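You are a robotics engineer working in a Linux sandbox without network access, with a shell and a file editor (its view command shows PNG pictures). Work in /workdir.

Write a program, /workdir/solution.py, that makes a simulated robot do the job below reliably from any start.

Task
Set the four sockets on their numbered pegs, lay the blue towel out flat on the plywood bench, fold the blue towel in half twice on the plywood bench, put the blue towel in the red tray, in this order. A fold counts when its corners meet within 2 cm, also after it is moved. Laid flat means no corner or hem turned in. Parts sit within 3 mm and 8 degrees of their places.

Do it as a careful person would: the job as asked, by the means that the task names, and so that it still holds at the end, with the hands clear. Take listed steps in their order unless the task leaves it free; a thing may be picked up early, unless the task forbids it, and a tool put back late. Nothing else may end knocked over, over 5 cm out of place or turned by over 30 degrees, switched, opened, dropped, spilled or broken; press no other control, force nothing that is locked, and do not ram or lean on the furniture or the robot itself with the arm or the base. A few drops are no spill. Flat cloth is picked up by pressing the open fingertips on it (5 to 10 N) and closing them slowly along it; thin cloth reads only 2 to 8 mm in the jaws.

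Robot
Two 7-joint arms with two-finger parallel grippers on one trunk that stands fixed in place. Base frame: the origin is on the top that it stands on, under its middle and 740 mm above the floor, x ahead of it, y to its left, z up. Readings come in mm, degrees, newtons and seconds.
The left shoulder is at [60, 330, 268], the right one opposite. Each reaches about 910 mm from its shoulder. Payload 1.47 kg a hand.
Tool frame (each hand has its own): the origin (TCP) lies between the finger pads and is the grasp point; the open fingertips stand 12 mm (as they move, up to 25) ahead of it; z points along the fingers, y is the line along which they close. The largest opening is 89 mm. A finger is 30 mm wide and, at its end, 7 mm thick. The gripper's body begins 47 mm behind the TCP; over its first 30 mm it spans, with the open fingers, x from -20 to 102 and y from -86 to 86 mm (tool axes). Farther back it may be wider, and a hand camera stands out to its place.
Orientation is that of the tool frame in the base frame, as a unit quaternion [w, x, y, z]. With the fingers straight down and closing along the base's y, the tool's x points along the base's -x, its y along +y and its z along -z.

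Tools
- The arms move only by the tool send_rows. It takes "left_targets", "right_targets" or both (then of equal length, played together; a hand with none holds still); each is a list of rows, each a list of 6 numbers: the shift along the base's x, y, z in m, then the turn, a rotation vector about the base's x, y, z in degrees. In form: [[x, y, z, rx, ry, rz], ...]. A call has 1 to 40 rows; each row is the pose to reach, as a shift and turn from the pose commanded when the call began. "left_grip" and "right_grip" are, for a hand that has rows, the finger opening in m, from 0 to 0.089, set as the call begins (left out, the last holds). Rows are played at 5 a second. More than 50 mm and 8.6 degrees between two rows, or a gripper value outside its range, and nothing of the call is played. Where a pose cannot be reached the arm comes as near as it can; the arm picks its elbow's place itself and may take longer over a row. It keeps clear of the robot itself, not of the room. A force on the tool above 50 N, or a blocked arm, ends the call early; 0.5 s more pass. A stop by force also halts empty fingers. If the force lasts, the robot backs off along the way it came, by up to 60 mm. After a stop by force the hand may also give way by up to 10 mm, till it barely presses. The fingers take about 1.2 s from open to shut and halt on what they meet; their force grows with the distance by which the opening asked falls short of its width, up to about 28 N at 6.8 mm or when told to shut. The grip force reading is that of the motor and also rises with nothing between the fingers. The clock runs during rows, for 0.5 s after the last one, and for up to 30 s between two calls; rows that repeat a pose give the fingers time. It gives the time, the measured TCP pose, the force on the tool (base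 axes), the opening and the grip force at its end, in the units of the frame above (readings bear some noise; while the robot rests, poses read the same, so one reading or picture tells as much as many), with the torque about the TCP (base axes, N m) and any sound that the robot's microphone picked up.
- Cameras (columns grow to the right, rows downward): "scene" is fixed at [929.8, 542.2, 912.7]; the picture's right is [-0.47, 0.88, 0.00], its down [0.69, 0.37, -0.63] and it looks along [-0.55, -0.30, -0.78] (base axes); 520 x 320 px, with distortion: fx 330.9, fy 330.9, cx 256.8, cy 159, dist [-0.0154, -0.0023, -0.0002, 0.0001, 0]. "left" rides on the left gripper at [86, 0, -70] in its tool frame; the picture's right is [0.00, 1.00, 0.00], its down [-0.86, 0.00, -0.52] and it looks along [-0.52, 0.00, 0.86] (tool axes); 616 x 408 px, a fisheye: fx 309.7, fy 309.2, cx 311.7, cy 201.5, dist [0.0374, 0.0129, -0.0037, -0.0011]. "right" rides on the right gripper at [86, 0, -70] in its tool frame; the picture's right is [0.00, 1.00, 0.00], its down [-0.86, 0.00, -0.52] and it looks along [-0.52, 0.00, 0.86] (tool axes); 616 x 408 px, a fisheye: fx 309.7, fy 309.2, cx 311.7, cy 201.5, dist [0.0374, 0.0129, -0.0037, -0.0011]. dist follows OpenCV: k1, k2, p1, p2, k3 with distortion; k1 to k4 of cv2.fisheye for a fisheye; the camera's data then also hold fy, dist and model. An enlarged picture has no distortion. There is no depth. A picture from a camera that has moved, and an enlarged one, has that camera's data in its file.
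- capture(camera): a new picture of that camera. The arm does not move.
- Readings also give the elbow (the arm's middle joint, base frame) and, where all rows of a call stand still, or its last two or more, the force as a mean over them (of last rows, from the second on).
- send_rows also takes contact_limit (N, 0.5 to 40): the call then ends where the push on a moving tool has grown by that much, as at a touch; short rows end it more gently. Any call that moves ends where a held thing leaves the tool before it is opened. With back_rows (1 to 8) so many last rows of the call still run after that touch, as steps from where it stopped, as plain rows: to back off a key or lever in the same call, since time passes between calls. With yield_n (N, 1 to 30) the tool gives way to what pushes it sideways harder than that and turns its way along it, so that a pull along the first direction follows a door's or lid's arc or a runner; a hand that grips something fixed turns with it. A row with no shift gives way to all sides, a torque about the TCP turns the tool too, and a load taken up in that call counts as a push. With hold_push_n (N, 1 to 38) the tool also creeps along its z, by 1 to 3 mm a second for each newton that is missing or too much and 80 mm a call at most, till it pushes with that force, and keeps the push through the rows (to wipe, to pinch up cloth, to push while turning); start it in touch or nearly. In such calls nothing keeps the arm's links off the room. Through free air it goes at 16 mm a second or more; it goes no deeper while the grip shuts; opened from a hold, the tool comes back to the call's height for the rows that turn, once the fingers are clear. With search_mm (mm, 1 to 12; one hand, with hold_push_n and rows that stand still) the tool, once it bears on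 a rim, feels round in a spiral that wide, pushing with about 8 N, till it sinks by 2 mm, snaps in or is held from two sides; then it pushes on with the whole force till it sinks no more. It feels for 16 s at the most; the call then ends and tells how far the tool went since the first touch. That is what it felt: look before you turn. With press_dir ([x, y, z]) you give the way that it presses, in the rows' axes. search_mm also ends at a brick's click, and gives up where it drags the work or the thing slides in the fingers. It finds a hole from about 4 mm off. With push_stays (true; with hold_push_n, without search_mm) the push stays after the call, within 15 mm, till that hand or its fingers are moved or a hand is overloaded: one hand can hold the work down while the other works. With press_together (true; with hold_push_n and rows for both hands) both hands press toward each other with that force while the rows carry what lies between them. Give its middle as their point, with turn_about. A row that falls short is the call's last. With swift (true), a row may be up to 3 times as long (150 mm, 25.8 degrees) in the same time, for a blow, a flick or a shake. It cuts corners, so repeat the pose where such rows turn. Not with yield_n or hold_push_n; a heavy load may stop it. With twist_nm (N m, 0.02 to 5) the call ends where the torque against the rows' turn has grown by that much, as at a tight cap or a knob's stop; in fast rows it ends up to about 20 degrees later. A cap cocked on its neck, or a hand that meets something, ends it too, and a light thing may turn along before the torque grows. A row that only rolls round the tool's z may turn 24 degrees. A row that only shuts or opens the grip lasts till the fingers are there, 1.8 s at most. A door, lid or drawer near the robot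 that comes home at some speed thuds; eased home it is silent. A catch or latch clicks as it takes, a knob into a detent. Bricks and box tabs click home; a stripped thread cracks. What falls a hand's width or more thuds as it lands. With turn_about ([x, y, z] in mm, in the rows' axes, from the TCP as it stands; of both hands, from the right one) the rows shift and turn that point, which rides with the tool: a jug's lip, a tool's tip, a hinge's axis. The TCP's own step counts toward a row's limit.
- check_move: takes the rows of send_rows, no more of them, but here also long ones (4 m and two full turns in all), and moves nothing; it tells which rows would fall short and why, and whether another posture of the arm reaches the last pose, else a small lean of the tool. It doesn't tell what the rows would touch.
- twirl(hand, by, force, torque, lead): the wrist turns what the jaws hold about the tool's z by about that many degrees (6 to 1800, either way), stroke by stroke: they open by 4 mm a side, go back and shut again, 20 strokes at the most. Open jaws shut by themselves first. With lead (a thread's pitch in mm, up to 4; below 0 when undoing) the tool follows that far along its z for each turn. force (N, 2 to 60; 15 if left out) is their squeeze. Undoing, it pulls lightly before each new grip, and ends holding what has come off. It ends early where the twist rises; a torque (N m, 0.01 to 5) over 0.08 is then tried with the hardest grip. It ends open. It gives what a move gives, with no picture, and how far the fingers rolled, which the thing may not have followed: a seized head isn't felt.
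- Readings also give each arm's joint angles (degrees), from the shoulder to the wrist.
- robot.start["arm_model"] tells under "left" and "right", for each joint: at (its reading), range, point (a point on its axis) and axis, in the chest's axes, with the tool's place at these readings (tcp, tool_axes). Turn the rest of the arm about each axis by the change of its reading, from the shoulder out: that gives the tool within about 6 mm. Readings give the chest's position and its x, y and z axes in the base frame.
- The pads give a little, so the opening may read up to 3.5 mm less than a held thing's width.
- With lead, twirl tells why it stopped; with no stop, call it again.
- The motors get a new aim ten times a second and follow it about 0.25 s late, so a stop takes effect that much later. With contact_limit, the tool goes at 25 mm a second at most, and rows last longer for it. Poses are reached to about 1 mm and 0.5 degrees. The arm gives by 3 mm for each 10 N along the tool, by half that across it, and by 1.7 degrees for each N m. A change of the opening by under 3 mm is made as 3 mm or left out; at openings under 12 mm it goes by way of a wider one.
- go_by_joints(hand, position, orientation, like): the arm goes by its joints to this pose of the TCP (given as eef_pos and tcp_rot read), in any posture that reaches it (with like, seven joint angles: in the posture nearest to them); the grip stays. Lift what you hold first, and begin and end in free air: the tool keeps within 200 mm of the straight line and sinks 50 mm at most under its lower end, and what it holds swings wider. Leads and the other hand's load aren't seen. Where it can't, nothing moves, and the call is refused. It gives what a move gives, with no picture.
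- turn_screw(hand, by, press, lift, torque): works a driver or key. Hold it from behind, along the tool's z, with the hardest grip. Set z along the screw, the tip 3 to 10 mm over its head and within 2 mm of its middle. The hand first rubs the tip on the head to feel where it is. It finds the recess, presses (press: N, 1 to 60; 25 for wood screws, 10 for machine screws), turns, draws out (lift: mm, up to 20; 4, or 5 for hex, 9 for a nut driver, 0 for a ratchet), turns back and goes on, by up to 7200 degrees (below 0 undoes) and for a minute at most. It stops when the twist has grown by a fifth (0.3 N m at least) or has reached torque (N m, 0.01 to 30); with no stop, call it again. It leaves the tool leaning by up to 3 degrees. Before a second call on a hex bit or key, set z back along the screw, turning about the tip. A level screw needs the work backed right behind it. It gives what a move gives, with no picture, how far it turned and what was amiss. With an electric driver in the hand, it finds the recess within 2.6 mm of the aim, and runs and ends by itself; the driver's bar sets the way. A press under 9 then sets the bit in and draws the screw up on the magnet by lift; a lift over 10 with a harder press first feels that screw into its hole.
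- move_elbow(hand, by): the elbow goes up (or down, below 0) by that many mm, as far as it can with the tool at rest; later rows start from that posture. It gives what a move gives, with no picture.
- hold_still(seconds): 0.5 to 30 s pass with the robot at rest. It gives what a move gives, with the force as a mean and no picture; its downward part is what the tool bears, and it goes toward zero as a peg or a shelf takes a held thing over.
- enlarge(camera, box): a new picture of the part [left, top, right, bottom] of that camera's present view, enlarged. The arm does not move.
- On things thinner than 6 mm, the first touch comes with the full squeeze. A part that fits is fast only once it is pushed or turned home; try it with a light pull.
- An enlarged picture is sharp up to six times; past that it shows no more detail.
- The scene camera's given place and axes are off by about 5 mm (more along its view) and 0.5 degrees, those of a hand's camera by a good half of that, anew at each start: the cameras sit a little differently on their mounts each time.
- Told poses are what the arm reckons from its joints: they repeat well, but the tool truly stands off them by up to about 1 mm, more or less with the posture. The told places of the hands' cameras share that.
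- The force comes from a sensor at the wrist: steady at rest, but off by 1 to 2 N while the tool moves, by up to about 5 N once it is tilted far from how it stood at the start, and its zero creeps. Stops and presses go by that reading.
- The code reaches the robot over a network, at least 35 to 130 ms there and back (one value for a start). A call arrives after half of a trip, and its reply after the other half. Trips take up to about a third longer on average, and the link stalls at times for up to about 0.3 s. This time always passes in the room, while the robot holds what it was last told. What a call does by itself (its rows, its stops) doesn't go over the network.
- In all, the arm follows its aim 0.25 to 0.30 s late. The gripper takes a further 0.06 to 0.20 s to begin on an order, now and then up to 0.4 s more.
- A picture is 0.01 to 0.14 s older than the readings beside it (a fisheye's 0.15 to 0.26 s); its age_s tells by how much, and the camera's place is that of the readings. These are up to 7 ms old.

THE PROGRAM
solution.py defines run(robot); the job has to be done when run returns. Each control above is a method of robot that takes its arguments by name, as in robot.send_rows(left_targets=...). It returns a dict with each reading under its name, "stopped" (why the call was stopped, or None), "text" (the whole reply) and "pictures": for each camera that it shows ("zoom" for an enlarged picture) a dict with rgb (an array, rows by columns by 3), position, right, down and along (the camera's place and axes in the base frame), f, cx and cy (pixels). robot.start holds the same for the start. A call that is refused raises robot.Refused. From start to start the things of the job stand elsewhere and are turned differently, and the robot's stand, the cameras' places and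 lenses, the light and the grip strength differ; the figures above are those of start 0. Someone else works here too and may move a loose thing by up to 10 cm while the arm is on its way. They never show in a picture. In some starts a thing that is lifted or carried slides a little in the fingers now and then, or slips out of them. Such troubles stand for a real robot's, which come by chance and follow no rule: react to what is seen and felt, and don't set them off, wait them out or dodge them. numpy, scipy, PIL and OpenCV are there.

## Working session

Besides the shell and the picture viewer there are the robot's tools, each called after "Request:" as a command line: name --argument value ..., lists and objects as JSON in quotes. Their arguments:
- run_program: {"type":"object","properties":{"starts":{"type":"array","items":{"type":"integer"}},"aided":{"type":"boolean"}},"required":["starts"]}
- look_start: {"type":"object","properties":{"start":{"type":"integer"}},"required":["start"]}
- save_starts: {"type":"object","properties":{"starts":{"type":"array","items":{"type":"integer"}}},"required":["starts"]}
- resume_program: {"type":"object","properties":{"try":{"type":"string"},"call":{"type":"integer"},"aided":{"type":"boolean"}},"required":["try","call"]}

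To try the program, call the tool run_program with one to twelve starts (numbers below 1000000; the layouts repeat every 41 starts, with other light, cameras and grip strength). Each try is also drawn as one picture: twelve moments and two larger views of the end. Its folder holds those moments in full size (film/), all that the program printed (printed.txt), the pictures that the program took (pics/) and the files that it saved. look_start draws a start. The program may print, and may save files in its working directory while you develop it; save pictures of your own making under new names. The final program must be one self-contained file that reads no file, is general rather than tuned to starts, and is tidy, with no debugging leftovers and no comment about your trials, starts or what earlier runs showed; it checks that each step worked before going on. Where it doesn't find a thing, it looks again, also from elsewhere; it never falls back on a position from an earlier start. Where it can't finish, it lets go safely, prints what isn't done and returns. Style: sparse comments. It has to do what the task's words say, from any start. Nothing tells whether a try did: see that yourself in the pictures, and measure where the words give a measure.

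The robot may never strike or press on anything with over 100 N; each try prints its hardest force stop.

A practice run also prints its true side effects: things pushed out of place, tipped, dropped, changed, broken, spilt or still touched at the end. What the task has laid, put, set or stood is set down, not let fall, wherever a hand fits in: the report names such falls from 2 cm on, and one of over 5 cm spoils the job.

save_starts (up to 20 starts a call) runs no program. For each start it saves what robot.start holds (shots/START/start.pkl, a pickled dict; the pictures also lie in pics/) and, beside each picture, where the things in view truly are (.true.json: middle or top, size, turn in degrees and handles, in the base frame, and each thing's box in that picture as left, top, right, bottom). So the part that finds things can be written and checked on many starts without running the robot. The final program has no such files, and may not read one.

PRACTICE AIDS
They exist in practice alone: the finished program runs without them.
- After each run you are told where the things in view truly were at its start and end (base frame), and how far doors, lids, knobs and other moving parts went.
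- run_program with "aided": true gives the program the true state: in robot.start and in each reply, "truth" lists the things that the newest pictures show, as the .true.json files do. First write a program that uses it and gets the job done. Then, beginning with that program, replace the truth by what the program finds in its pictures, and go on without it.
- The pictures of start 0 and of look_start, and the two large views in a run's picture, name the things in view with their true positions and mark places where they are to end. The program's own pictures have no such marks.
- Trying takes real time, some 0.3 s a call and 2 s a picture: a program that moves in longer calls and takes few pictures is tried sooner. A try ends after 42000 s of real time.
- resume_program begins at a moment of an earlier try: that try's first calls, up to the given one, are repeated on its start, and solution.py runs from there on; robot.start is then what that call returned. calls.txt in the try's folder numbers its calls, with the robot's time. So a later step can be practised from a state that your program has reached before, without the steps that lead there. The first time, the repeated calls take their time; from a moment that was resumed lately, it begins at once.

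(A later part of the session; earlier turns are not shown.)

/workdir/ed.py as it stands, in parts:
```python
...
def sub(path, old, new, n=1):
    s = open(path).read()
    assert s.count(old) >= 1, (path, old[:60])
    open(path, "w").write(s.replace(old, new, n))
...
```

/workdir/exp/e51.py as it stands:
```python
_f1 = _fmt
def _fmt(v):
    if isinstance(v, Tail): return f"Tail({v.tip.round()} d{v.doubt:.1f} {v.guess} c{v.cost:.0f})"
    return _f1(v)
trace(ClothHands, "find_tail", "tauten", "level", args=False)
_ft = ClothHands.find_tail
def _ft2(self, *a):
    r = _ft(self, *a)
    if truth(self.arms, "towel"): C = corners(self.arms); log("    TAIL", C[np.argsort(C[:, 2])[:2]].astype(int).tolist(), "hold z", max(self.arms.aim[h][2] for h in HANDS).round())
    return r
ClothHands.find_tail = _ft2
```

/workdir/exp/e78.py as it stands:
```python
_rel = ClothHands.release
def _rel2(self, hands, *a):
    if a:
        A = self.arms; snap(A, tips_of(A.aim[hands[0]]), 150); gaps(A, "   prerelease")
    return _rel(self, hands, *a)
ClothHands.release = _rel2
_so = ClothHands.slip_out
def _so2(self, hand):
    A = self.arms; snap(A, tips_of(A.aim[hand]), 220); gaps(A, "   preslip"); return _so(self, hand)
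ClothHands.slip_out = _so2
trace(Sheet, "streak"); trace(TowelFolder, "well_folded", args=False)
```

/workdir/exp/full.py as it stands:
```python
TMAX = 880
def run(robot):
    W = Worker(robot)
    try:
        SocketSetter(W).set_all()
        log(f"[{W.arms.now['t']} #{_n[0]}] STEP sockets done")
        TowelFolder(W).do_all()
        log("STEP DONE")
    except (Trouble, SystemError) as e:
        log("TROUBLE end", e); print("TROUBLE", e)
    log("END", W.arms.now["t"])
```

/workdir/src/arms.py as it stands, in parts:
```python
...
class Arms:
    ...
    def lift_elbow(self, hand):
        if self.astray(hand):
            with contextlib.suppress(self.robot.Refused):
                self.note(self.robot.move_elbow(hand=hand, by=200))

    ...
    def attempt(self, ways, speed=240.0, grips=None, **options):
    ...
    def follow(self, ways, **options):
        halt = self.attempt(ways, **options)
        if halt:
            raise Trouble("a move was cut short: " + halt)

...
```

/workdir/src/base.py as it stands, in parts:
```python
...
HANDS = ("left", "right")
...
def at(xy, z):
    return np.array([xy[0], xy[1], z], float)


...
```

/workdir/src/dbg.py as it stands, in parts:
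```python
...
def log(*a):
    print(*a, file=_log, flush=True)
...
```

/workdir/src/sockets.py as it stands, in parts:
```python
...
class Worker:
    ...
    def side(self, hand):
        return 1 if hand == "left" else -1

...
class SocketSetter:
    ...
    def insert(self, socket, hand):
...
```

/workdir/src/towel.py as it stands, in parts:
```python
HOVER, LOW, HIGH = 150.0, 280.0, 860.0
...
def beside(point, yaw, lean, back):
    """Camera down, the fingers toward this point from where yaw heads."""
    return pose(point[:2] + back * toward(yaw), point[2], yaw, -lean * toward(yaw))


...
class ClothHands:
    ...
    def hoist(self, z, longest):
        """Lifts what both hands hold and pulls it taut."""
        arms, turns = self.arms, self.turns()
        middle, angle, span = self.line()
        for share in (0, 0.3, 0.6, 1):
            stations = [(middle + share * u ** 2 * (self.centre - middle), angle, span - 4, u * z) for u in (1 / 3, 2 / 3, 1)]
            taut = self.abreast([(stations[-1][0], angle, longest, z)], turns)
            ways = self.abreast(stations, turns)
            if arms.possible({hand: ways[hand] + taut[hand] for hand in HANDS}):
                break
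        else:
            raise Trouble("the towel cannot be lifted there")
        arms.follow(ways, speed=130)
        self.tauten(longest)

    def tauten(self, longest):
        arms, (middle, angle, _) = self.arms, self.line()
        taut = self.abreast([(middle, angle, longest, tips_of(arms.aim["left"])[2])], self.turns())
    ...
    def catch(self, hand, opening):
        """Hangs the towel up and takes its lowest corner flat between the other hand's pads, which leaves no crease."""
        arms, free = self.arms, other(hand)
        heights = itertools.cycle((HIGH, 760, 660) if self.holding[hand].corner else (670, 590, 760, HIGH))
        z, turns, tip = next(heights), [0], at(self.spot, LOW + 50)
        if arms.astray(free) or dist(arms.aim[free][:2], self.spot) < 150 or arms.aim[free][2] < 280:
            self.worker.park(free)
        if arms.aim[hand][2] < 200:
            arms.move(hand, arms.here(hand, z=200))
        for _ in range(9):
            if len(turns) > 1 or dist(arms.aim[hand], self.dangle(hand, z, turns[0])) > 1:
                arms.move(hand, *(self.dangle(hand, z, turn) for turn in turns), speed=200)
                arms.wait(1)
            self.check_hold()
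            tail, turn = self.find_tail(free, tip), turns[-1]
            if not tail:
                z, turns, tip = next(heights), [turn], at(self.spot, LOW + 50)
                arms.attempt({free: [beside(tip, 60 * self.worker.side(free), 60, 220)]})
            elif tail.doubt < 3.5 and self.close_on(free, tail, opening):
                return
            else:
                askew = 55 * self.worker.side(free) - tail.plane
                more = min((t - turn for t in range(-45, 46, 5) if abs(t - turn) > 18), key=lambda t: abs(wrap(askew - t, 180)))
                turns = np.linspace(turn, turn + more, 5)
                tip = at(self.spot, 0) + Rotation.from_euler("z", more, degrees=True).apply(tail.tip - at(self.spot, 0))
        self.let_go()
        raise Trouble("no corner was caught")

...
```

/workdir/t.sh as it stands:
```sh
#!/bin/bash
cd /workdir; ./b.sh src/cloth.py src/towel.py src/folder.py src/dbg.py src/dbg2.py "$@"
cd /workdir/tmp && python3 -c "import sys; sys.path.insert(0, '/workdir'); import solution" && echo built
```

```bash
cd /workdir && cat > tmp/pl.py <<'EOF'
import re,glob,sys
for d in sorted(glob.glob('runs/119_*')+glob.glob('runs/123_*')):
    L=open(d+'/log.txt').read().split('\n')
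    for i,l in enumerate(L):
        if 'STEP gather' in l:
            ws=[re.search(r' w ([\d.]+)',x).group(1) for x in L[max(0,i-4):i] if ' w ' in x]
            tails=[]
            for x in L[i+2:i+80]:
                if 'level' in x or 'TROUBLE' in x: tails.append(x.split('->')[-1] if 'level' in x else 'TROUBLE'); break
                if 'find_tail' in x: tails.append('N' if 'None' in x else 'T')
            print(d[5:],ws[-1:],''.join(tails))
EOF
python3 tmp/pl.py; grep -n "STEP fold" -A22 runs/123_start70/log.txt | cut -c1-220 | head -40;  grep -n "TROUBLE in fold" -B8 runs/123_start45/log.txt | cut -c1-260 | head -30
```

```text
119_start0 ['5.9'] T 287.64
119_start0 ['9.2'] NNNNNNNNNTROUBLE
119_start0 [] NNNNNNNNNTROUBLE
119_start0 [] NNNNNNNNNTROUBLE
119_start1 ['3.2'] T 312.09
119_start1 ['3.6'] NT 206.46
119_start12 ['2.9'] T 257.33
119_start12 ['11.5'] TTTT 350.06
119_start12 ['30.1'] TT 499.66
119_start13 ['2.0'] T 344.79
119_start17 ['3.1'] T 349.89
119_start20 ['2.7'] T 306.28
119_start21 ['2.0'] NNT 435.68
119_start26 ['1.6'] T 350.63
119_start3 ['1.9'] TT 318.95
119_start3 ['2.2'] T 318.18
119_start6 ['9.5'] TT 249.50
119_start7 ['2.5'] TT 222.09
119_start7 ['2.5'] TT 347.87
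119_start9 ['4.1'] NT 235.97
119_start9 ['29.9'] T 489.54
119_start9 ['29.9'] T 497.14
119_start9 [] NTTTTT 177.44
119_start9 ['29.6'] NTTTTTTTTTROUBLE
123_start45 ['2.7'] TT 216.56
123_start45 ['2.7'] NTT 235.65
123_start46 ['2.1'] T 332.41
123_start49 ['7.9'] NNT 426.62
123_start49 ['2.2'] T 356.74
123_start51 ['3.1'] TT 332.59
123_start51 ['30.0'] T 442.68
123_start51 ['29.5'] T 493.90
123_start52 ['3.2'] T 328.06
123_start52 ['2.1'] T 361.96
123_start52 ['30.0'] T 435.89
123_start52 ['30.0'] T 483.45
123_start54 ['1.9'] T 343.92
123_start54 ['1.9'] T 253.32
123_start54 ['30.1'] T 456.33
123_start55 ['2.0'] T 343.63
123_start55 ['2.0'] TT 336.32
123_start55 ['30.0'] TT 453.08
123_start64 ['2.4'] T 279.76
123_start70 ['2.3'] T 347.93
123_start70 ['6.7'] NNNNNNNNNTROUBLE
123_start70 ['4.4'] NNNNNNNNNTROUBLE
123_start70 ['3.6'] NNNNNNNNNTROUBLE
123_start70 ['4.0'] T 269.29
123_start71 ['8.8'] TT 336.50
123_start71 ['2.0'] TT 345.17
123_start71 ['2.0'] TT 333.17
123_start80 ['2.8'] T 323.43
123_start80 ['4.5'] T 278.63
123_start9 ['4.3'] NTTTT 246.87
123_start9 ['29.9'] T 500.11
123_start9 ['29.9'] TT 502.26
123_start9 ['2.0'] T 349.67
221:[491.5 #51] STEP fold
222-   SPOTS [204.5 155.1] [425.2  50.2]
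223-   SPOTS [425.2  50.2] [204.5 155.1]
224-   impossible {'left': '[425.2  50.2  24.  -25.4   0.   -0. ]', 'right': '[206.1 154.3  27.9 -25.4 -21.7  10.3]'} every row is in reach
225-   impossible {'left': '[425.2  50.2  24.  -25.4   0.   -0. ]', 'right': '[206.1 154.3  27.9 -25.4 -21.7  10.3]'} every row is in reach
226-   impossible {'left': '[425.2  50.2  24.  -25.4   0.   -0. ]', 'right': '[206.1 154.3  27.9 -25.4 -21.7  10.3]'} every row is in reach
227-    {'right': 36.0}  r t 501.3 [205.5 153.9 150.3] [-25. -22.  10.] F [0.  0.4 0.7] w 35.7 0.1 q [  9  22  60 118   6  49  88] ez 528.9
228-    {'left': 36.0}  l t 506.8 [426.5  50.5 149.6] [-25.   0.   0.] F [ 0.5  0.  -0.4] w 35.7 0.1 q [138 -37 -92 123 -42  63  43] ez 501.0
229-    {'left': 36.0}  l t 511.1 [432.9  52.2  39.4] [-25.   0.   0.] F [ 0.6  0.1 -0.6] w 35.7 0.1 q [ 151  -43 -112  126  -55   51   49] ez 468.0
230-   HALT stopped in row 2 (left hand): the force on the tool changed by as much as was asked; the commanded pose now lies on the row's line, as far along as th  {'contact_limit': 4} l t 512.6 [432.8  52.8  27.4] [-26.
231-    {'right': 36.0}  r t 514.1 [205.7 153.4  44.2] [-25. -22.  10.] F [-0.3  0.3  0.8] w 35.7 0.0 q [ 19  34  48 122  -2  35  88] ez 490.0
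232-   HALT stopped in row 2 (right hand): the force on the tool changed by as much as was asked; the commanded pose now lies on the row's line, as far along as t  {'contact_limit': 4} r t 515.6 [205.3 154.7  29.8] [-25.
233-    {'left': 36.0, 'right': 36.0} {'hold_push_n': 7, 'press_dir': [0, 0, -1]} l t 516.8 [433.1  52.1  27.1] [-26.   0.   0.] F [-1.   1.9  8.6] w 35.7 0.2 q [ 153  -44 -114  126  -57   50   50] ez 462.8
234-    {'left': 36.0, 'right': 36.0} {'hold_push_n': 7, 'press_dir': [0, 0, -1]} r t 516.8 [205.4 155.3  29.6] [-25. -21.  10.] F [-0.5 -1.4  7.8] w 35.7 0.8 q [ 21  36  46 121  -3  33  89] ez 483.1
235-    {'left': 6, 'right': 6} {'hold_push_n': 7, 'press_dir': [0, 0, -1]} l t 519.3 [433.4  51.   27.4] [-26.   1.  -0.] F [0.7 0.  6.3] w 5.7 0.0 q [ 153  -44 -114  126  -58   50   50] ez 462.9
236-    {'left': 6, 'right': 6} {'hold_push_n': 7, 'press_dir': [0, 0, -1]} r t 519.3 [205.6 155.3  30. ] [-25. -21.  10.] F [ 0.  -0.8  7.4] w 4.8 1.9 q [ 21  36  46 121  -2  34  88] ez 483.1
237-    {'left': 0, 'right': 0}  l t 520.6 [433.   52.1  27.3] [-26.   1.  -0.] F [ 1.1 -0.6  3.2] w 1.7 28.3 q [ 153  -44 -114  126  -57   50   50] ez 463.1
238-    {'left': 0, 'right': 0}  r t 520.6 [205.3 154.9  29.8] [-25. -21.  10.] F [0.4 0.5 3.2] w 2.3 28.0 q [ 21  36  46 122  -2  33  88] ez 484.1
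239-[520.6 #53 cpu0.6] take  -> {left: ([425.2  50.2  24.  -25.4   0.   -0. ], Spot), right: ([206.1 154.3  27.9 -25.4 -21.7  10.3], Spot)}
240-     {'contact_limit': 2.2} l t 525.1 [437.9  49.2 268.2] [-26.   0.   0.] F [ 0.5  0.3 -0.7] w 1.7 27.9 q [134 -33 -81 109 -33  79  36] ez 518.0
241-     {'contact_limit': 2.2} r t 525.1 [190.9 160.3 268.9] [-25.   0.   0.] F [-0.1  0.4  0.2] w 2.3 27.6 q [ 36   7  41 103  -5  71 104] ez 553.1
242-[525.1 #53 cpu0.0] tauten  -> 272.00
243-[525.1 #53 cpu0.1] hoist  -> None
198-   SPOTS [295.1 139.8] [485.1 -16.8]
199-   SPOTS [485.1 -16.8] [295.1 139.8]
200-    {'left': 36.0}  l t 525.8 [301.3 134.8 209.6] [108.  17. -15.] F [-0.3 -0.3 -0.4] w 36.0 0.0 q [-30 -90  50 161  70  88  95] ez 303.0
201-LOW ELBOW left [-173.9, 149.1, 303.0] [-29.9 -89.7  50.3 160.9  69.9  88.1  94.9]
202-    {'right': 36.0}  r t 534.2 [ 438.1 -114.8  190.5] [108.   0.   0.] F [ 0.  -0.3  0.2] w 36.0 0.1 q [  2  -5  28 128   2  56 -80] ez 564.0
203-   HALT left hand out of reach, approached as far as the arm can   l t 540.7 [289.3 143.2 100.7] [140.  18. -15.] F [-0.5 -0.2 -0.3] w 36.0 0.1 q [ 32 -36  19 180  33  12 160] ez 535.0
204-   HALT left hand out of reach, approached as far as the arm can   r t 540.7 [482.1 -16.7  86.4] [140.   0.  -0.] F [-0.2 -0.3  0.3] w 36.0 0.1 q [ 10  24  29 114 -16  46 -93] ez 518.0
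205-[540.7 #58] TROUBLE in take: a move was cut short: left hand out of reach, approached as far as the arm can
206:[540.7 #58] TROUBLE in fold: a move was cut short: left hand out of reach, approached as far as the arm can
```

```bash
cd /workdir && cat > tmp/e1.py <<'EOF'
import sys; sys.path.insert(0,'/workdir')
from ed import *
sub(T, "heights = itertools.cycle((HIGH, 760, 660) if self.holding[hand].corner else (670, 590, 760, HIGH))",
       "heights = iter((HIGH, 760, 660, HIGH) if self.holding[hand].corner else (670, 590, 760, 510, HIGH))")
sub(T, """                z, turns, tip = next(heights), [turn], at(self.spot, LOW + 50)
                arms.attempt({free: [beside(tip, 60 * self.worker.side(free), 60, 220)]})
""", """                z, turns, tip = next(heights, None), [turn], at(self.spot, LOW + 50)
                arms.attempt({free: [beside(tip, 60 * self.worker.side(free), 60, 220)]})
                if z is None:
                    break
""")
sub(T, """        arms.follow(ways, speed=130)
        self.tauten(longest)
""", """        arms.follow(ways, speed=130)
        for hand in HANDS:
            arms.lift_elbow(hand)
        self.tauten(longest)
""")
EOF
python3 tmp/e1.py && ./t.sh exp/e30.py exp/e51.py exp/e63.py exp/e78.py exp/full.py; nproc
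```

```text
built
2
```

Request:
run_program --starts '[97,98,100,101,104,106,107,109,110,113,114,115]' --aided true

```text
start 97: the program ran to its end; ended at 469 s after 308 calls; force stops 0; side effects: none; picture: runs/126_start97/film.png
truly, at the start (base frame, mm): thirteen millimetre socket middle [274.0, -134.0, 19.0], turned 176.0 degrees; seventeen millimetre socket middle [322.0, -169.0, 19.0], turned -43.0 degrees; nineteen millimetre socket middle [178.0, -2.0, 19.0], turned -141.0 degrees; twenty-four millimetre socket middle [275.0, -12.0, 19.0], turned -76.0 degrees; blue towel middle [454.0, 199.0, 16.0], its own corners [[399.0, 185.0, 1.0], [552.0, 162.0, 1.0], [541.0, 212.0, 27.0], [292.0, 212.0, 1.0]], 27% lying open; plywood bench top [318.0, 247.0, 0.0], turned 45.0 degrees; red tray top [605.0, 472.0, 4.0], turned 49.0 degrees
truly, at the end (base frame, mm): thirteen millimetre socket middle [188.0, -191.0, 31.0], turned 134.0 degrees; seventeen millimetre socket middle [151.0, -154.0, 31.0], turned -45.0 degrees; nineteen millimetre socket middle [115.0, -117.0, 31.0], turned -134.0 degrees; twenty-four millimetre socket middle [78.0, -80.0, 31.0], turned -44.0 degrees; blue towel middle [615.0, 480.0, 8.0], its own corners [[486.0, 488.0, 5.0], [487.0, 504.0, 7.0], [480.0, 499.0, 8.0], [493.0, 513.0, 11.0]], 26% lying open; plywood bench top [318.0, 247.0, 0.0], turned 45.0 degrees; red tray top [605.0, 472.0, 4.0], turned 49.0 degrees; red tray middle [605.0, 472.0, 15.0], turned 49.0 degrees

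start 98: the program ran to its end; ended at 967 s after 613 calls; force stops 0; side effects: none; picture: runs/126_start98/film.png
truly, at the start (base frame, mm): thirteen millimetre socket middle [261.0, -151.0, 19.0], turned 103.0 degrees; seventeen millimetre socket middle [82.0, 85.0, 19.0], turned -2.0 degrees; nineteen millimetre socket middle [268.0, 5.0, 19.0], turned 109.0 degrees; twenty-four millimetre socket middle [331.0, -14.0, 19.0], turned -90.0 degrees; blue towel middle [447.0, 113.0, 17.0], its own corners [[406.0, 62.0, 2.0], [556.0, 136.0, 1.0], [513.0, 189.0, 28.0], [306.0, 65.0, 1.0]], 26% lying open; plywood bench top [318.0, 247.0, 0.0], turned 45.0 degrees; red tray top [611.0, 393.0, 4.0], turned 54.0 degrees; red tray middle [611.0, 393.0, 15.0], turned 54.0 degrees
truly, at the end (base frame, mm): thirteen millimetre socket middle [188.0, -191.0, 31.0], turned 135.0 degrees; seventeen millimetre socket middle [152.0, -154.0, 31.0], turned 45.0 degrees; nineteen millimetre socket middle [115.0, -117.0, 31.0], turned 136.0 degrees; twenty-four millimetre socket middle [78.0, -81.0, 31.0], turned -137.0 degrees; blue towel middle [290.0, -80.0, 5.0], its own corners [[258.0, -202.0, 18.0], [279.0, -192.0, 4.0], [275.0, -212.0, 3.0], [285.0, -208.0, 1.0]], 26% lying open; plywood bench top [318.0, 247.0, 0.0], turned 45.0 degrees; red tray top [611.0, 393.0, 4.0], turned 54.0 degrees
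TROUBLE late

start 100: the program ran to its end; ended at 351 s after 261 calls; force stops 0; side effects: none; picture: runs/126_start100/film.png
truly, at the start (base frame, mm): thirteen millimetre socket middle [402.0, -34.0, 19.0], turned 121.0 degrees; seventeen millimetre socket middle [212.0, 4.0, 19.0], turned -160.0 degrees; nineteen millimetre socket middle [115.0, 97.0, 19.0], turned -18.0 degrees; twenty-four millimetre socket middle [65.0, 183.0, 19.0], turned -94.0 degrees; blue towel middle [419.0, 177.0, 18.0], its own corners [[400.0, 136.0, 1.0], [522.0, 219.0, 1.0], [466.0, 252.0, 17.0], [282.0, 109.0, 1.0]], 26% lying open; plywood bench top [318.0, 247.0, 0.0], turned 45.0 degrees; red tray top [608.0, 362.0, 4.0], turned 56.0 degrees; red tray middle [608.0, 362.0, 15.0], turned 56.0 degrees
truly, at the end (base frame, mm): thirteen millimetre socket middle [192.0, -188.0, 38.0], turned 135.0 degrees; seventeen millimetre socket middle [151.0, -154.0, 31.0], turned -134.0 degrees; nineteen millimetre socket middle [114.0, -117.0, 31.0], turned 135.0 degrees; twenty-four millimetre socket middle [78.0, -81.0, 31.0], turned -45.0 degrees; blue towel middle [419.0, 177.0, 18.0], its own corners [[400.0, 136.0, 1.0], [522.0, 219.0, 1.0], [466.0, 252.0, 17.0], [282.0, 109.0, 1.0]], 26% lying open; plywood bench top [318.0, 247.0, 0.0], turned 45.0 degrees; red tray top [608.0, 362.0, 4.0], turned 56.0 degrees
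TROUBLE not on its peg: socket 13

start 101: the program ran to its end; ended at 510 s after 324 calls; force stops 0; side effects: none; picture: runs/126_start101/film.png
truly, at the start (base frame, mm): thirteen millimetre socket middle [132.0, 129.0, 19.0], turned 171.0 degrees; seventeen millimetre socket middle [303.0, -152.0, 19.0], turned 165.0 degrees; nineteen millimetre socket middle [112.0, 24.0, 19.0], turned -125.0 degrees; twenty-four millimetre socket middle [275.0, -78.0, 19.0], turned -110.0 degrees; blue towel middle [420.0, 200.0, 16.0], its own corners [[365.0, 160.0, 1.0], [530.0, 192.0, 1.0], [497.0, 244.0, 26.0], [264.0, 178.0, 1.0]], 26% lying open; plywood bench top [318.0, 247.0, 0.0], turned 45.0 degrees; red tray top [601.0, 451.0, 4.0], turned 57.0 degrees; red tray middle [601.0, 451.0, 15.0], turned 57.0 degrees
truly, at the end (base frame, mm): thirteen millimetre socket middle [189.0, -191.0, 31.0], turned -135.0 degrees; seventeen millimetre socket middle [151.0, -154.0, 31.0], turned 134.0 degrees; nineteen millimetre socket middle [115.0, -117.0, 31.0], turned -135.0 degrees; twenty-four millimetre socket middle [78.0, -80.0, 31.0], turned -45.0 degrees; blue towel middle [608.0, 469.0, 8.0], its own corners [[481.0, 473.0, 9.0], [481.0, 474.0, 6.0], [483.0, 451.0, 7.0], [474.0, 459.0, 5.0]], 26% lying open; plywood bench top [318.0, 247.0, 0.0], turned 45.0 degrees; red tray top [601.0, 451.0, 4.0], turned 57.0 degrees; red tray middle [601.0, 451.0, 15.0], turned 57.0 degrees

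start 104: the program ran to its end; ended at 1020 s after 602 calls; force stops 0; side effects: none; picture: runs/126_start104/film.png
truly, at the start (base frame, mm): thirteen millimetre socket middle [286.0, -77.0, 19.0], turned -67.0 degrees; seventeen millimetre socket middle [221.0, -107.0, 19.0], turned 162.0 degrees; nineteen millimetre socket middle [104.0, 46.0, 19.0], turned -40.0 degrees; twenty-four millimetre socket middle [250.0, 15.0, 19.0], turned 100.0 degrees; blue towel middle [388.0, 137.0, 15.0], its own corners [[341.0, 90.0, 1.0], [496.0, 142.0, 1.0], [457.0, 190.0, 21.0], [248.0, 119.0, 1.0]], 24% lying open; plywood bench top [318.0, 247.0, 0.0], turned 45.0 degrees; red tray top [615.0, 488.0, 4.0], turned 48.0 degrees; red tray middle [615.0, 488.0, 15.0], turned 48.0 degrees
truly, at the end (base frame, mm): thirteen millimetre socket middle [188.0, -191.0, 31.0], turned -45.0 degrees; seventeen millimetre socket middle [152.0, -154.0, 31.0], turned 134.0 degrees; nineteen millimetre socket middle [115.0, -117.0, 31.0], turned 45.0 degrees; twenty-four millimetre socket middle [78.0, -80.0, 31.0], turned 134.0 degrees; blue towel middle [393.0, 41.0, 3.0], its own corners [[481.0, 243.0, 1.0], [140.0, -33.0, 10.0], [352.0, -210.0, 4.0], [624.0, 116.0, 1.0]], 87% lying open; plywood bench top [318.0, 247.0, 0.0], turned 45.0 degrees; red tray top [615.0, 488.0, 4.0], turned 48.0 degrees; red tray middle [615.0, 488.0, 15.0], turned 48.0 degrees
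TROUBLE late

start 106: the program ran to its end; ended at 531 s after 328 calls; force stops 0; side effects: none; picture: runs/126_start106/film.png
truly, at the start (base frame, mm): thirteen millimetre socket middle [297.0, -137.0, 19.0], turned -47.0 degrees; seventeen millimetre socket middle [376.0, -22.0, 19.0], turned -170.0 degrees; nineteen millimetre socket middle [148.0, 90.0, 19.0], turned 101.0 degrees; twenty-four millimetre socket middle [-2.0, 142.0, 19.0], turned 36.0 degrees; blue towel middle [427.0, 216.0, 15.0], its own corners [[381.0, 172.0, 1.0], [530.0, 221.0, 1.0], [495.0, 273.0, 14.0], [272.0, 167.0, 1.0]], 25% lying open; plywood bench top [318.0, 247.0, 0.0], turned 45.0 degrees; red tray top [599.0, 411.0, 4.0], turned 33.0 degrees; red tray middle [599.0, 411.0, 15.0], turned 33.0 degrees
truly, at the end (base frame, mm): thirteen millimetre socket middle [188.0, -191.0, 31.0], turned -45.0 degrees; seventeen millimetre socket middle [151.0, -154.0, 31.0], turned -135.0 degrees; nineteen millimetre socket middle [114.0, -117.0, 31.0], turned -136.0 degrees; twenty-four millimetre socket middle [78.0, -81.0, 31.0], turned 135.0 degrees; blue towel middle [611.0, 423.0, 8.0], its own corners [[486.0, 460.0, 5.0], [489.0, 469.0, 5.0], [485.0, 465.0, 9.0], [499.0, 478.0, 9.0]], 26% lying open; plywood bench top [318.0, 247.0, 0.0], turned 45.0 degrees; red tray top [599.0, 411.0, 4.0], turned 33.0 degrees; red tray middle [599.0, 411.0, 15.0], turned 33.0 degrees

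start 107: the program ran to its end; ended at 796 s after 494 calls; force stops 0; side effects: none; picture: runs/126_start107/film.png
truly, at the start (base frame, mm): thirteen millimetre socket middle [238.0, -156.0, 19.0], turned 14.0 degrees; seventeen millimetre socket middle [407.0, -38.0, 19.0], turned -131.0 degrees; nineteen millimetre socket middle [306.0, -6.0, 19.0], turned 33.0 degrees; twenty-four millimetre socket middle [144.0, 3.0, 19.0], turned -52.0 degrees; blue towel middle [381.0, 222.0, 20.0], its own corners [[371.0, 205.0, 1.0], [499.0, 224.0, 1.0], [457.0, 282.0, 15.0], [244.0, 250.0, 1.0]], 26% lying open; plywood bench top [318.0, 247.0, 0.0], turned 45.0 degrees; red tray top [618.0, 472.0, 4.0], turned 63.0 degrees; red tray middle [618.0, 472.0, 15.0], turned 63.0 degrees
truly, at the end (base frame, mm): thirteen millimetre socket middle [188.0, -190.0, 31.0], turned 45.0 degrees; seventeen millimetre socket middle [151.0, -154.0, 31.0], turned -135.0 degrees; nineteen millimetre socket middle [114.0, -117.0, 31.0], turned 47.0 degrees; twenty-four millimetre socket middle [78.0, -81.0, 31.0], turned -41.0 degrees; blue towel middle [623.0, 482.0, 8.0], its own corners [[493.0, 466.0, 10.0], [497.0, 474.0, 10.0], [492.0, 463.0, 5.0], [497.0, 470.0, 7.0]], 26% lying open; plywood bench top [318.0, 247.0, 0.0], turned 45.0 degrees; red tray top [618.0, 472.0, 4.0], turned 63.0 degrees; red tray middle [618.0, 472.0, 15.0], turned 63.0 degrees

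start 109: the program ran to its end; ended at 241 s after 170 calls; force stops 0; side effects: rail socket on the floor; picture: runs/126_start109/film.png
truly, at the start (base frame, mm): thirteen millimetre socket middle [376.0, -128.0, 19.0], turned 61.0 degrees; seventeen millimetre socket middle [212.0, 25.0, 19.0], turned -142.0 degrees; nineteen millimetre socket middle [281.0, -6.0, 19.0], turned -118.0 degrees; twenty-four millimetre socket middle [139.0, 168.0, 19.0], turned 98.0 degrees; blue towel middle [375.0, 229.0, 21.0], its own corners [[327.0, 192.0, 1.0], [485.0, 187.0, 1.0], [464.0, 232.0, 17.0], [237.0, 268.0, 1.0]], 25% lying open; plywood bench top [318.0, 247.0, 0.0], turned 45.0 degrees; red tray top [662.0, 421.0, 4.0], turned 33.0 degrees
truly, at the end (base frame, mm): thirteen millimetre socket middle [188.0, -191.0, 31.0], turned 45.0 degrees; seventeen millimetre socket middle [692.0, 63.0, -721.0], turned 55.0 degrees; nineteen millimetre socket middle [114.0, -117.0, 31.0], turned -45.0 degrees; twenty-four millimetre socket middle [78.0, -81.0, 31.0], turned 135.0 degrees; blue towel middle [375.0, 229.0, 21.0], its own corners [[327.0, 192.0, 1.0], [485.0, 187.0, 1.0], [464.0, 232.0, 17.0], [237.0, 268.0, 1.0]], 25% lying open; plywood bench top [318.0, 247.0, 0.0], turned 45.0 degrees; red tray top [662.0, 421.0, 4.0], turned 33.0 degrees
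TROUBLE not on its peg: socket 17

start 110: the program ran to its end; ended at 496 s after 308 calls; force stops 0; side effects: none; picture: runs/126_start110/film.png
truly, at the start (base frame, mm): thirteen millimetre socket middle [419.0, -2.0, 19.0], turned 17.0 degrees; seventeen millimetre socket middle [155.0, 5.0, 19.0], turned -113.0 degrees; nineteen millimetre socket middle [113.0, 204.0, 19.0], turned -88.0 degrees; twenty-four millimetre socket middle [266.0, 57.0, 19.0], turned -168.0 degrees; blue towel middle [428.0, 131.0, 17.0], its own corners [[385.0, 89.0, 1.0], [537.0, 144.0, 1.0], [504.0, 186.0, 19.0], [282.0, 102.0, 1.0]], 25% lying open; plywood bench top [318.0, 247.0, 0.0], turned 45.0 degrees; red tray top [634.0, 516.0, 4.0], turned 24.0 degrees
truly, at the end (base frame, mm): thirteen millimetre socket middle [188.0, -191.0, 31.0], turned 46.0 degrees; seventeen millimetre socket middle [152.0, -154.0, 31.0], turned -135.0 degrees; nineteen millimetre socket middle [114.0, -117.0, 31.0], turned 45.0 degrees; twenty-four millimetre socket middle [77.0, -80.0, 31.0], turned -135.0 degrees; blue towel middle [642.0, 515.0, 8.0], its own corners [[541.0, 593.0, 13.0], [536.0, 594.0, 14.0], [531.0, 575.0, 6.0], [529.0, 584.0, 5.0]], 27% lying open; plywood bench top [318.0, 247.0, 0.0], turned 45.0 degrees; red tray top [634.0, 516.0, 4.0], turned 24.0 degrees; red tray middle [634.0, 516.0, 15.0], turned 24.0 degrees

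start 113: the program ran to its end; ended at 425 s after 297 calls; force stops 0; side effects: none; picture: runs/126_start113/film.png
truly, at the start (base frame, mm): thirteen millimetre socket middle [290.0, -232.0, 19.0], turned -16.0 degrees; seventeen millimetre socket middle [292.0, -94.0, 19.0], turned 121.0 degrees; nineteen millimetre socket middle [276.0, 48.0, 19.0], turned -73.0 degrees; twenty-four millimetre socket middle [236.0, -29.0, 19.0], turned -130.0 degrees; blue towel middle [421.0, 244.0, 17.0], its own corners [[368.0, 205.0, 1.0], [526.0, 227.0, 1.0], [499.0, 292.0, 29.0], [267.0, 230.0, 1.0]], 26% lying open; plywood bench top [318.0, 247.0, 0.0], turned 45.0 degrees; red tray top [617.0, 461.0, 4.0], turned 21.0 degrees; red tray middle [617.0, 461.0, 15.0], turned 21.0 degrees
truly, at the end (base frame, mm): thirteen millimetre socket middle [191.0, -188.0, 37.0], turned 45.0 degrees; seventeen millimetre socket middle [151.0, -154.0, 31.0], turned 135.0 degrees; nineteen millimetre socket middle [115.0, -118.0, 31.0], turned -44.0 degrees; twenty-four millimetre socket middle [78.0, -80.0, 31.0], turned -135.0 degrees; blue towel middle [421.0, 244.0, 17.0], its own corners [[368.0, 205.0, 1.0], [526.0, 227.0, 1.0], [499.0, 292.0, 29.0], [267.0, 230.0, 1.0]], 26% lying open; plywood bench top [318.0, 247.0, 0.0], turned 45.0 degrees; red tray top [617.0, 461.0, 4.0], turned 21.0 degrees
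TROUBLE not on its peg: socket 13

start 114: the program ran to its end; ended at 991 s after 681 calls; force stops 0; side effects: none; picture: runs/126_start114/film.png
truly, at the start (base frame, mm): thirteen millimetre socket middle [152.0, 28.0, 19.0], turned 179.0 degrees; seventeen millimetre socket middle [267.0, -112.0, 19.0], turned 60.0 degrees; nineteen millimetre socket middle [235.0, -4.0, 19.0], turned 148.0 degrees; twenty-four millimetre socket middle [281.0, 35.0, 19.0], turned -29.0 degrees; blue towel middle [432.0, 125.0, 16.0], its own corners [[371.0, 103.0, 1.0], [522.0, 82.0, 1.0], [519.0, 142.0, 31.0], [264.0, 120.0, 1.0]], 26% lying open; plywood bench top [318.0, 247.0, 0.0], turned 45.0 degrees; red tray top [598.0, 499.0, 4.0], turned 54.0 degrees; red tray middle [598.0, 499.0, 15.0], turned 54.0 degrees
truly, at the end (base frame, mm): thirteen millimetre socket middle [188.0, -191.0, 31.0], turned 134.0 degrees; seventeen millimetre socket middle [151.0, -154.0, 31.0], turned 136.0 degrees; nineteen millimetre socket middle [115.0, -117.0, 31.0], turned 135.0 degrees; twenty-four millimetre socket middle [78.0, -80.0, 31.0], turned 45.0 degrees; blue towel middle [363.0, 80.0, 21.0], its own corners [[452.0, 81.0, 14.0], [476.0, 56.0, 2.0], [346.0, 24.0, 1.0], [347.0, 23.0, 10.0]], 19% lying open; plywood bench top [318.0, 247.0, 0.0], turned 45.0 degrees; red tray top [598.0, 499.0, 4.0], turned 54.0 degrees
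TROUBLE late

start 115: the program ran to its end; ended at 1041 s after 634 calls; force stops 0; side effects: none; picture: runs/126_start115/film.png
truly, at the start (base frame, mm): thirteen millimetre socket middle [273.0, -16.0, 19.0], turned -54.0 degrees; seventeen millimetre socket middle [231.0, -56.0, 19.0], turned 126.0 degrees; nineteen millimetre socket middle [366.0, -28.0, 19.0], turned -49.0 degrees; twenty-four millimetre socket middle [164.0, 155.0, 19.0], turned -74.0 degrees; blue towel middle [433.0, 189.0, 20.0], its own corners [[417.0, 127.0, 12.0], [537.0, 215.0, 1.0], [483.0, 254.0, 21.0], [273.0, 142.0, 1.0]], 28% lying open; plywood bench top [318.0, 247.0, 0.0], turned 45.0 degrees; red tray top [639.0, 465.0, 4.0], turned 20.0 degrees; red tray middle [639.0, 465.0, 15.0], turned 20.0 degrees
truly, at the end (base frame, mm): thirteen millimetre socket middle [189.0, -191.0, 31.0], turned -45.0 degrees; seventeen millimetre socket middle [152.0, -154.0, 31.0], turned 136.0 degrees; nineteen millimetre socket middle [115.0, -117.0, 31.0], turned -44.0 degrees; twenty-four millimetre socket middle [78.0, -81.0, 31.0], turned -45.0 degrees; blue towel middle [360.0, 192.0, 2.0], its own corners [[382.0, -77.0, 1.0], [110.0, 287.0, 1.0], [342.0, 454.0, 5.0], [612.0, 103.0, 1.0]], 98% lying open; plywood bench top [318.0, 247.0, 0.0], turned 45.0 degrees; red tray top [639.0, 465.0, 4.0], turned 20.0 degrees; red tray middle [639.0, 465.0, 15.0], turned 20.0 degrees
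TROUBLE late
```

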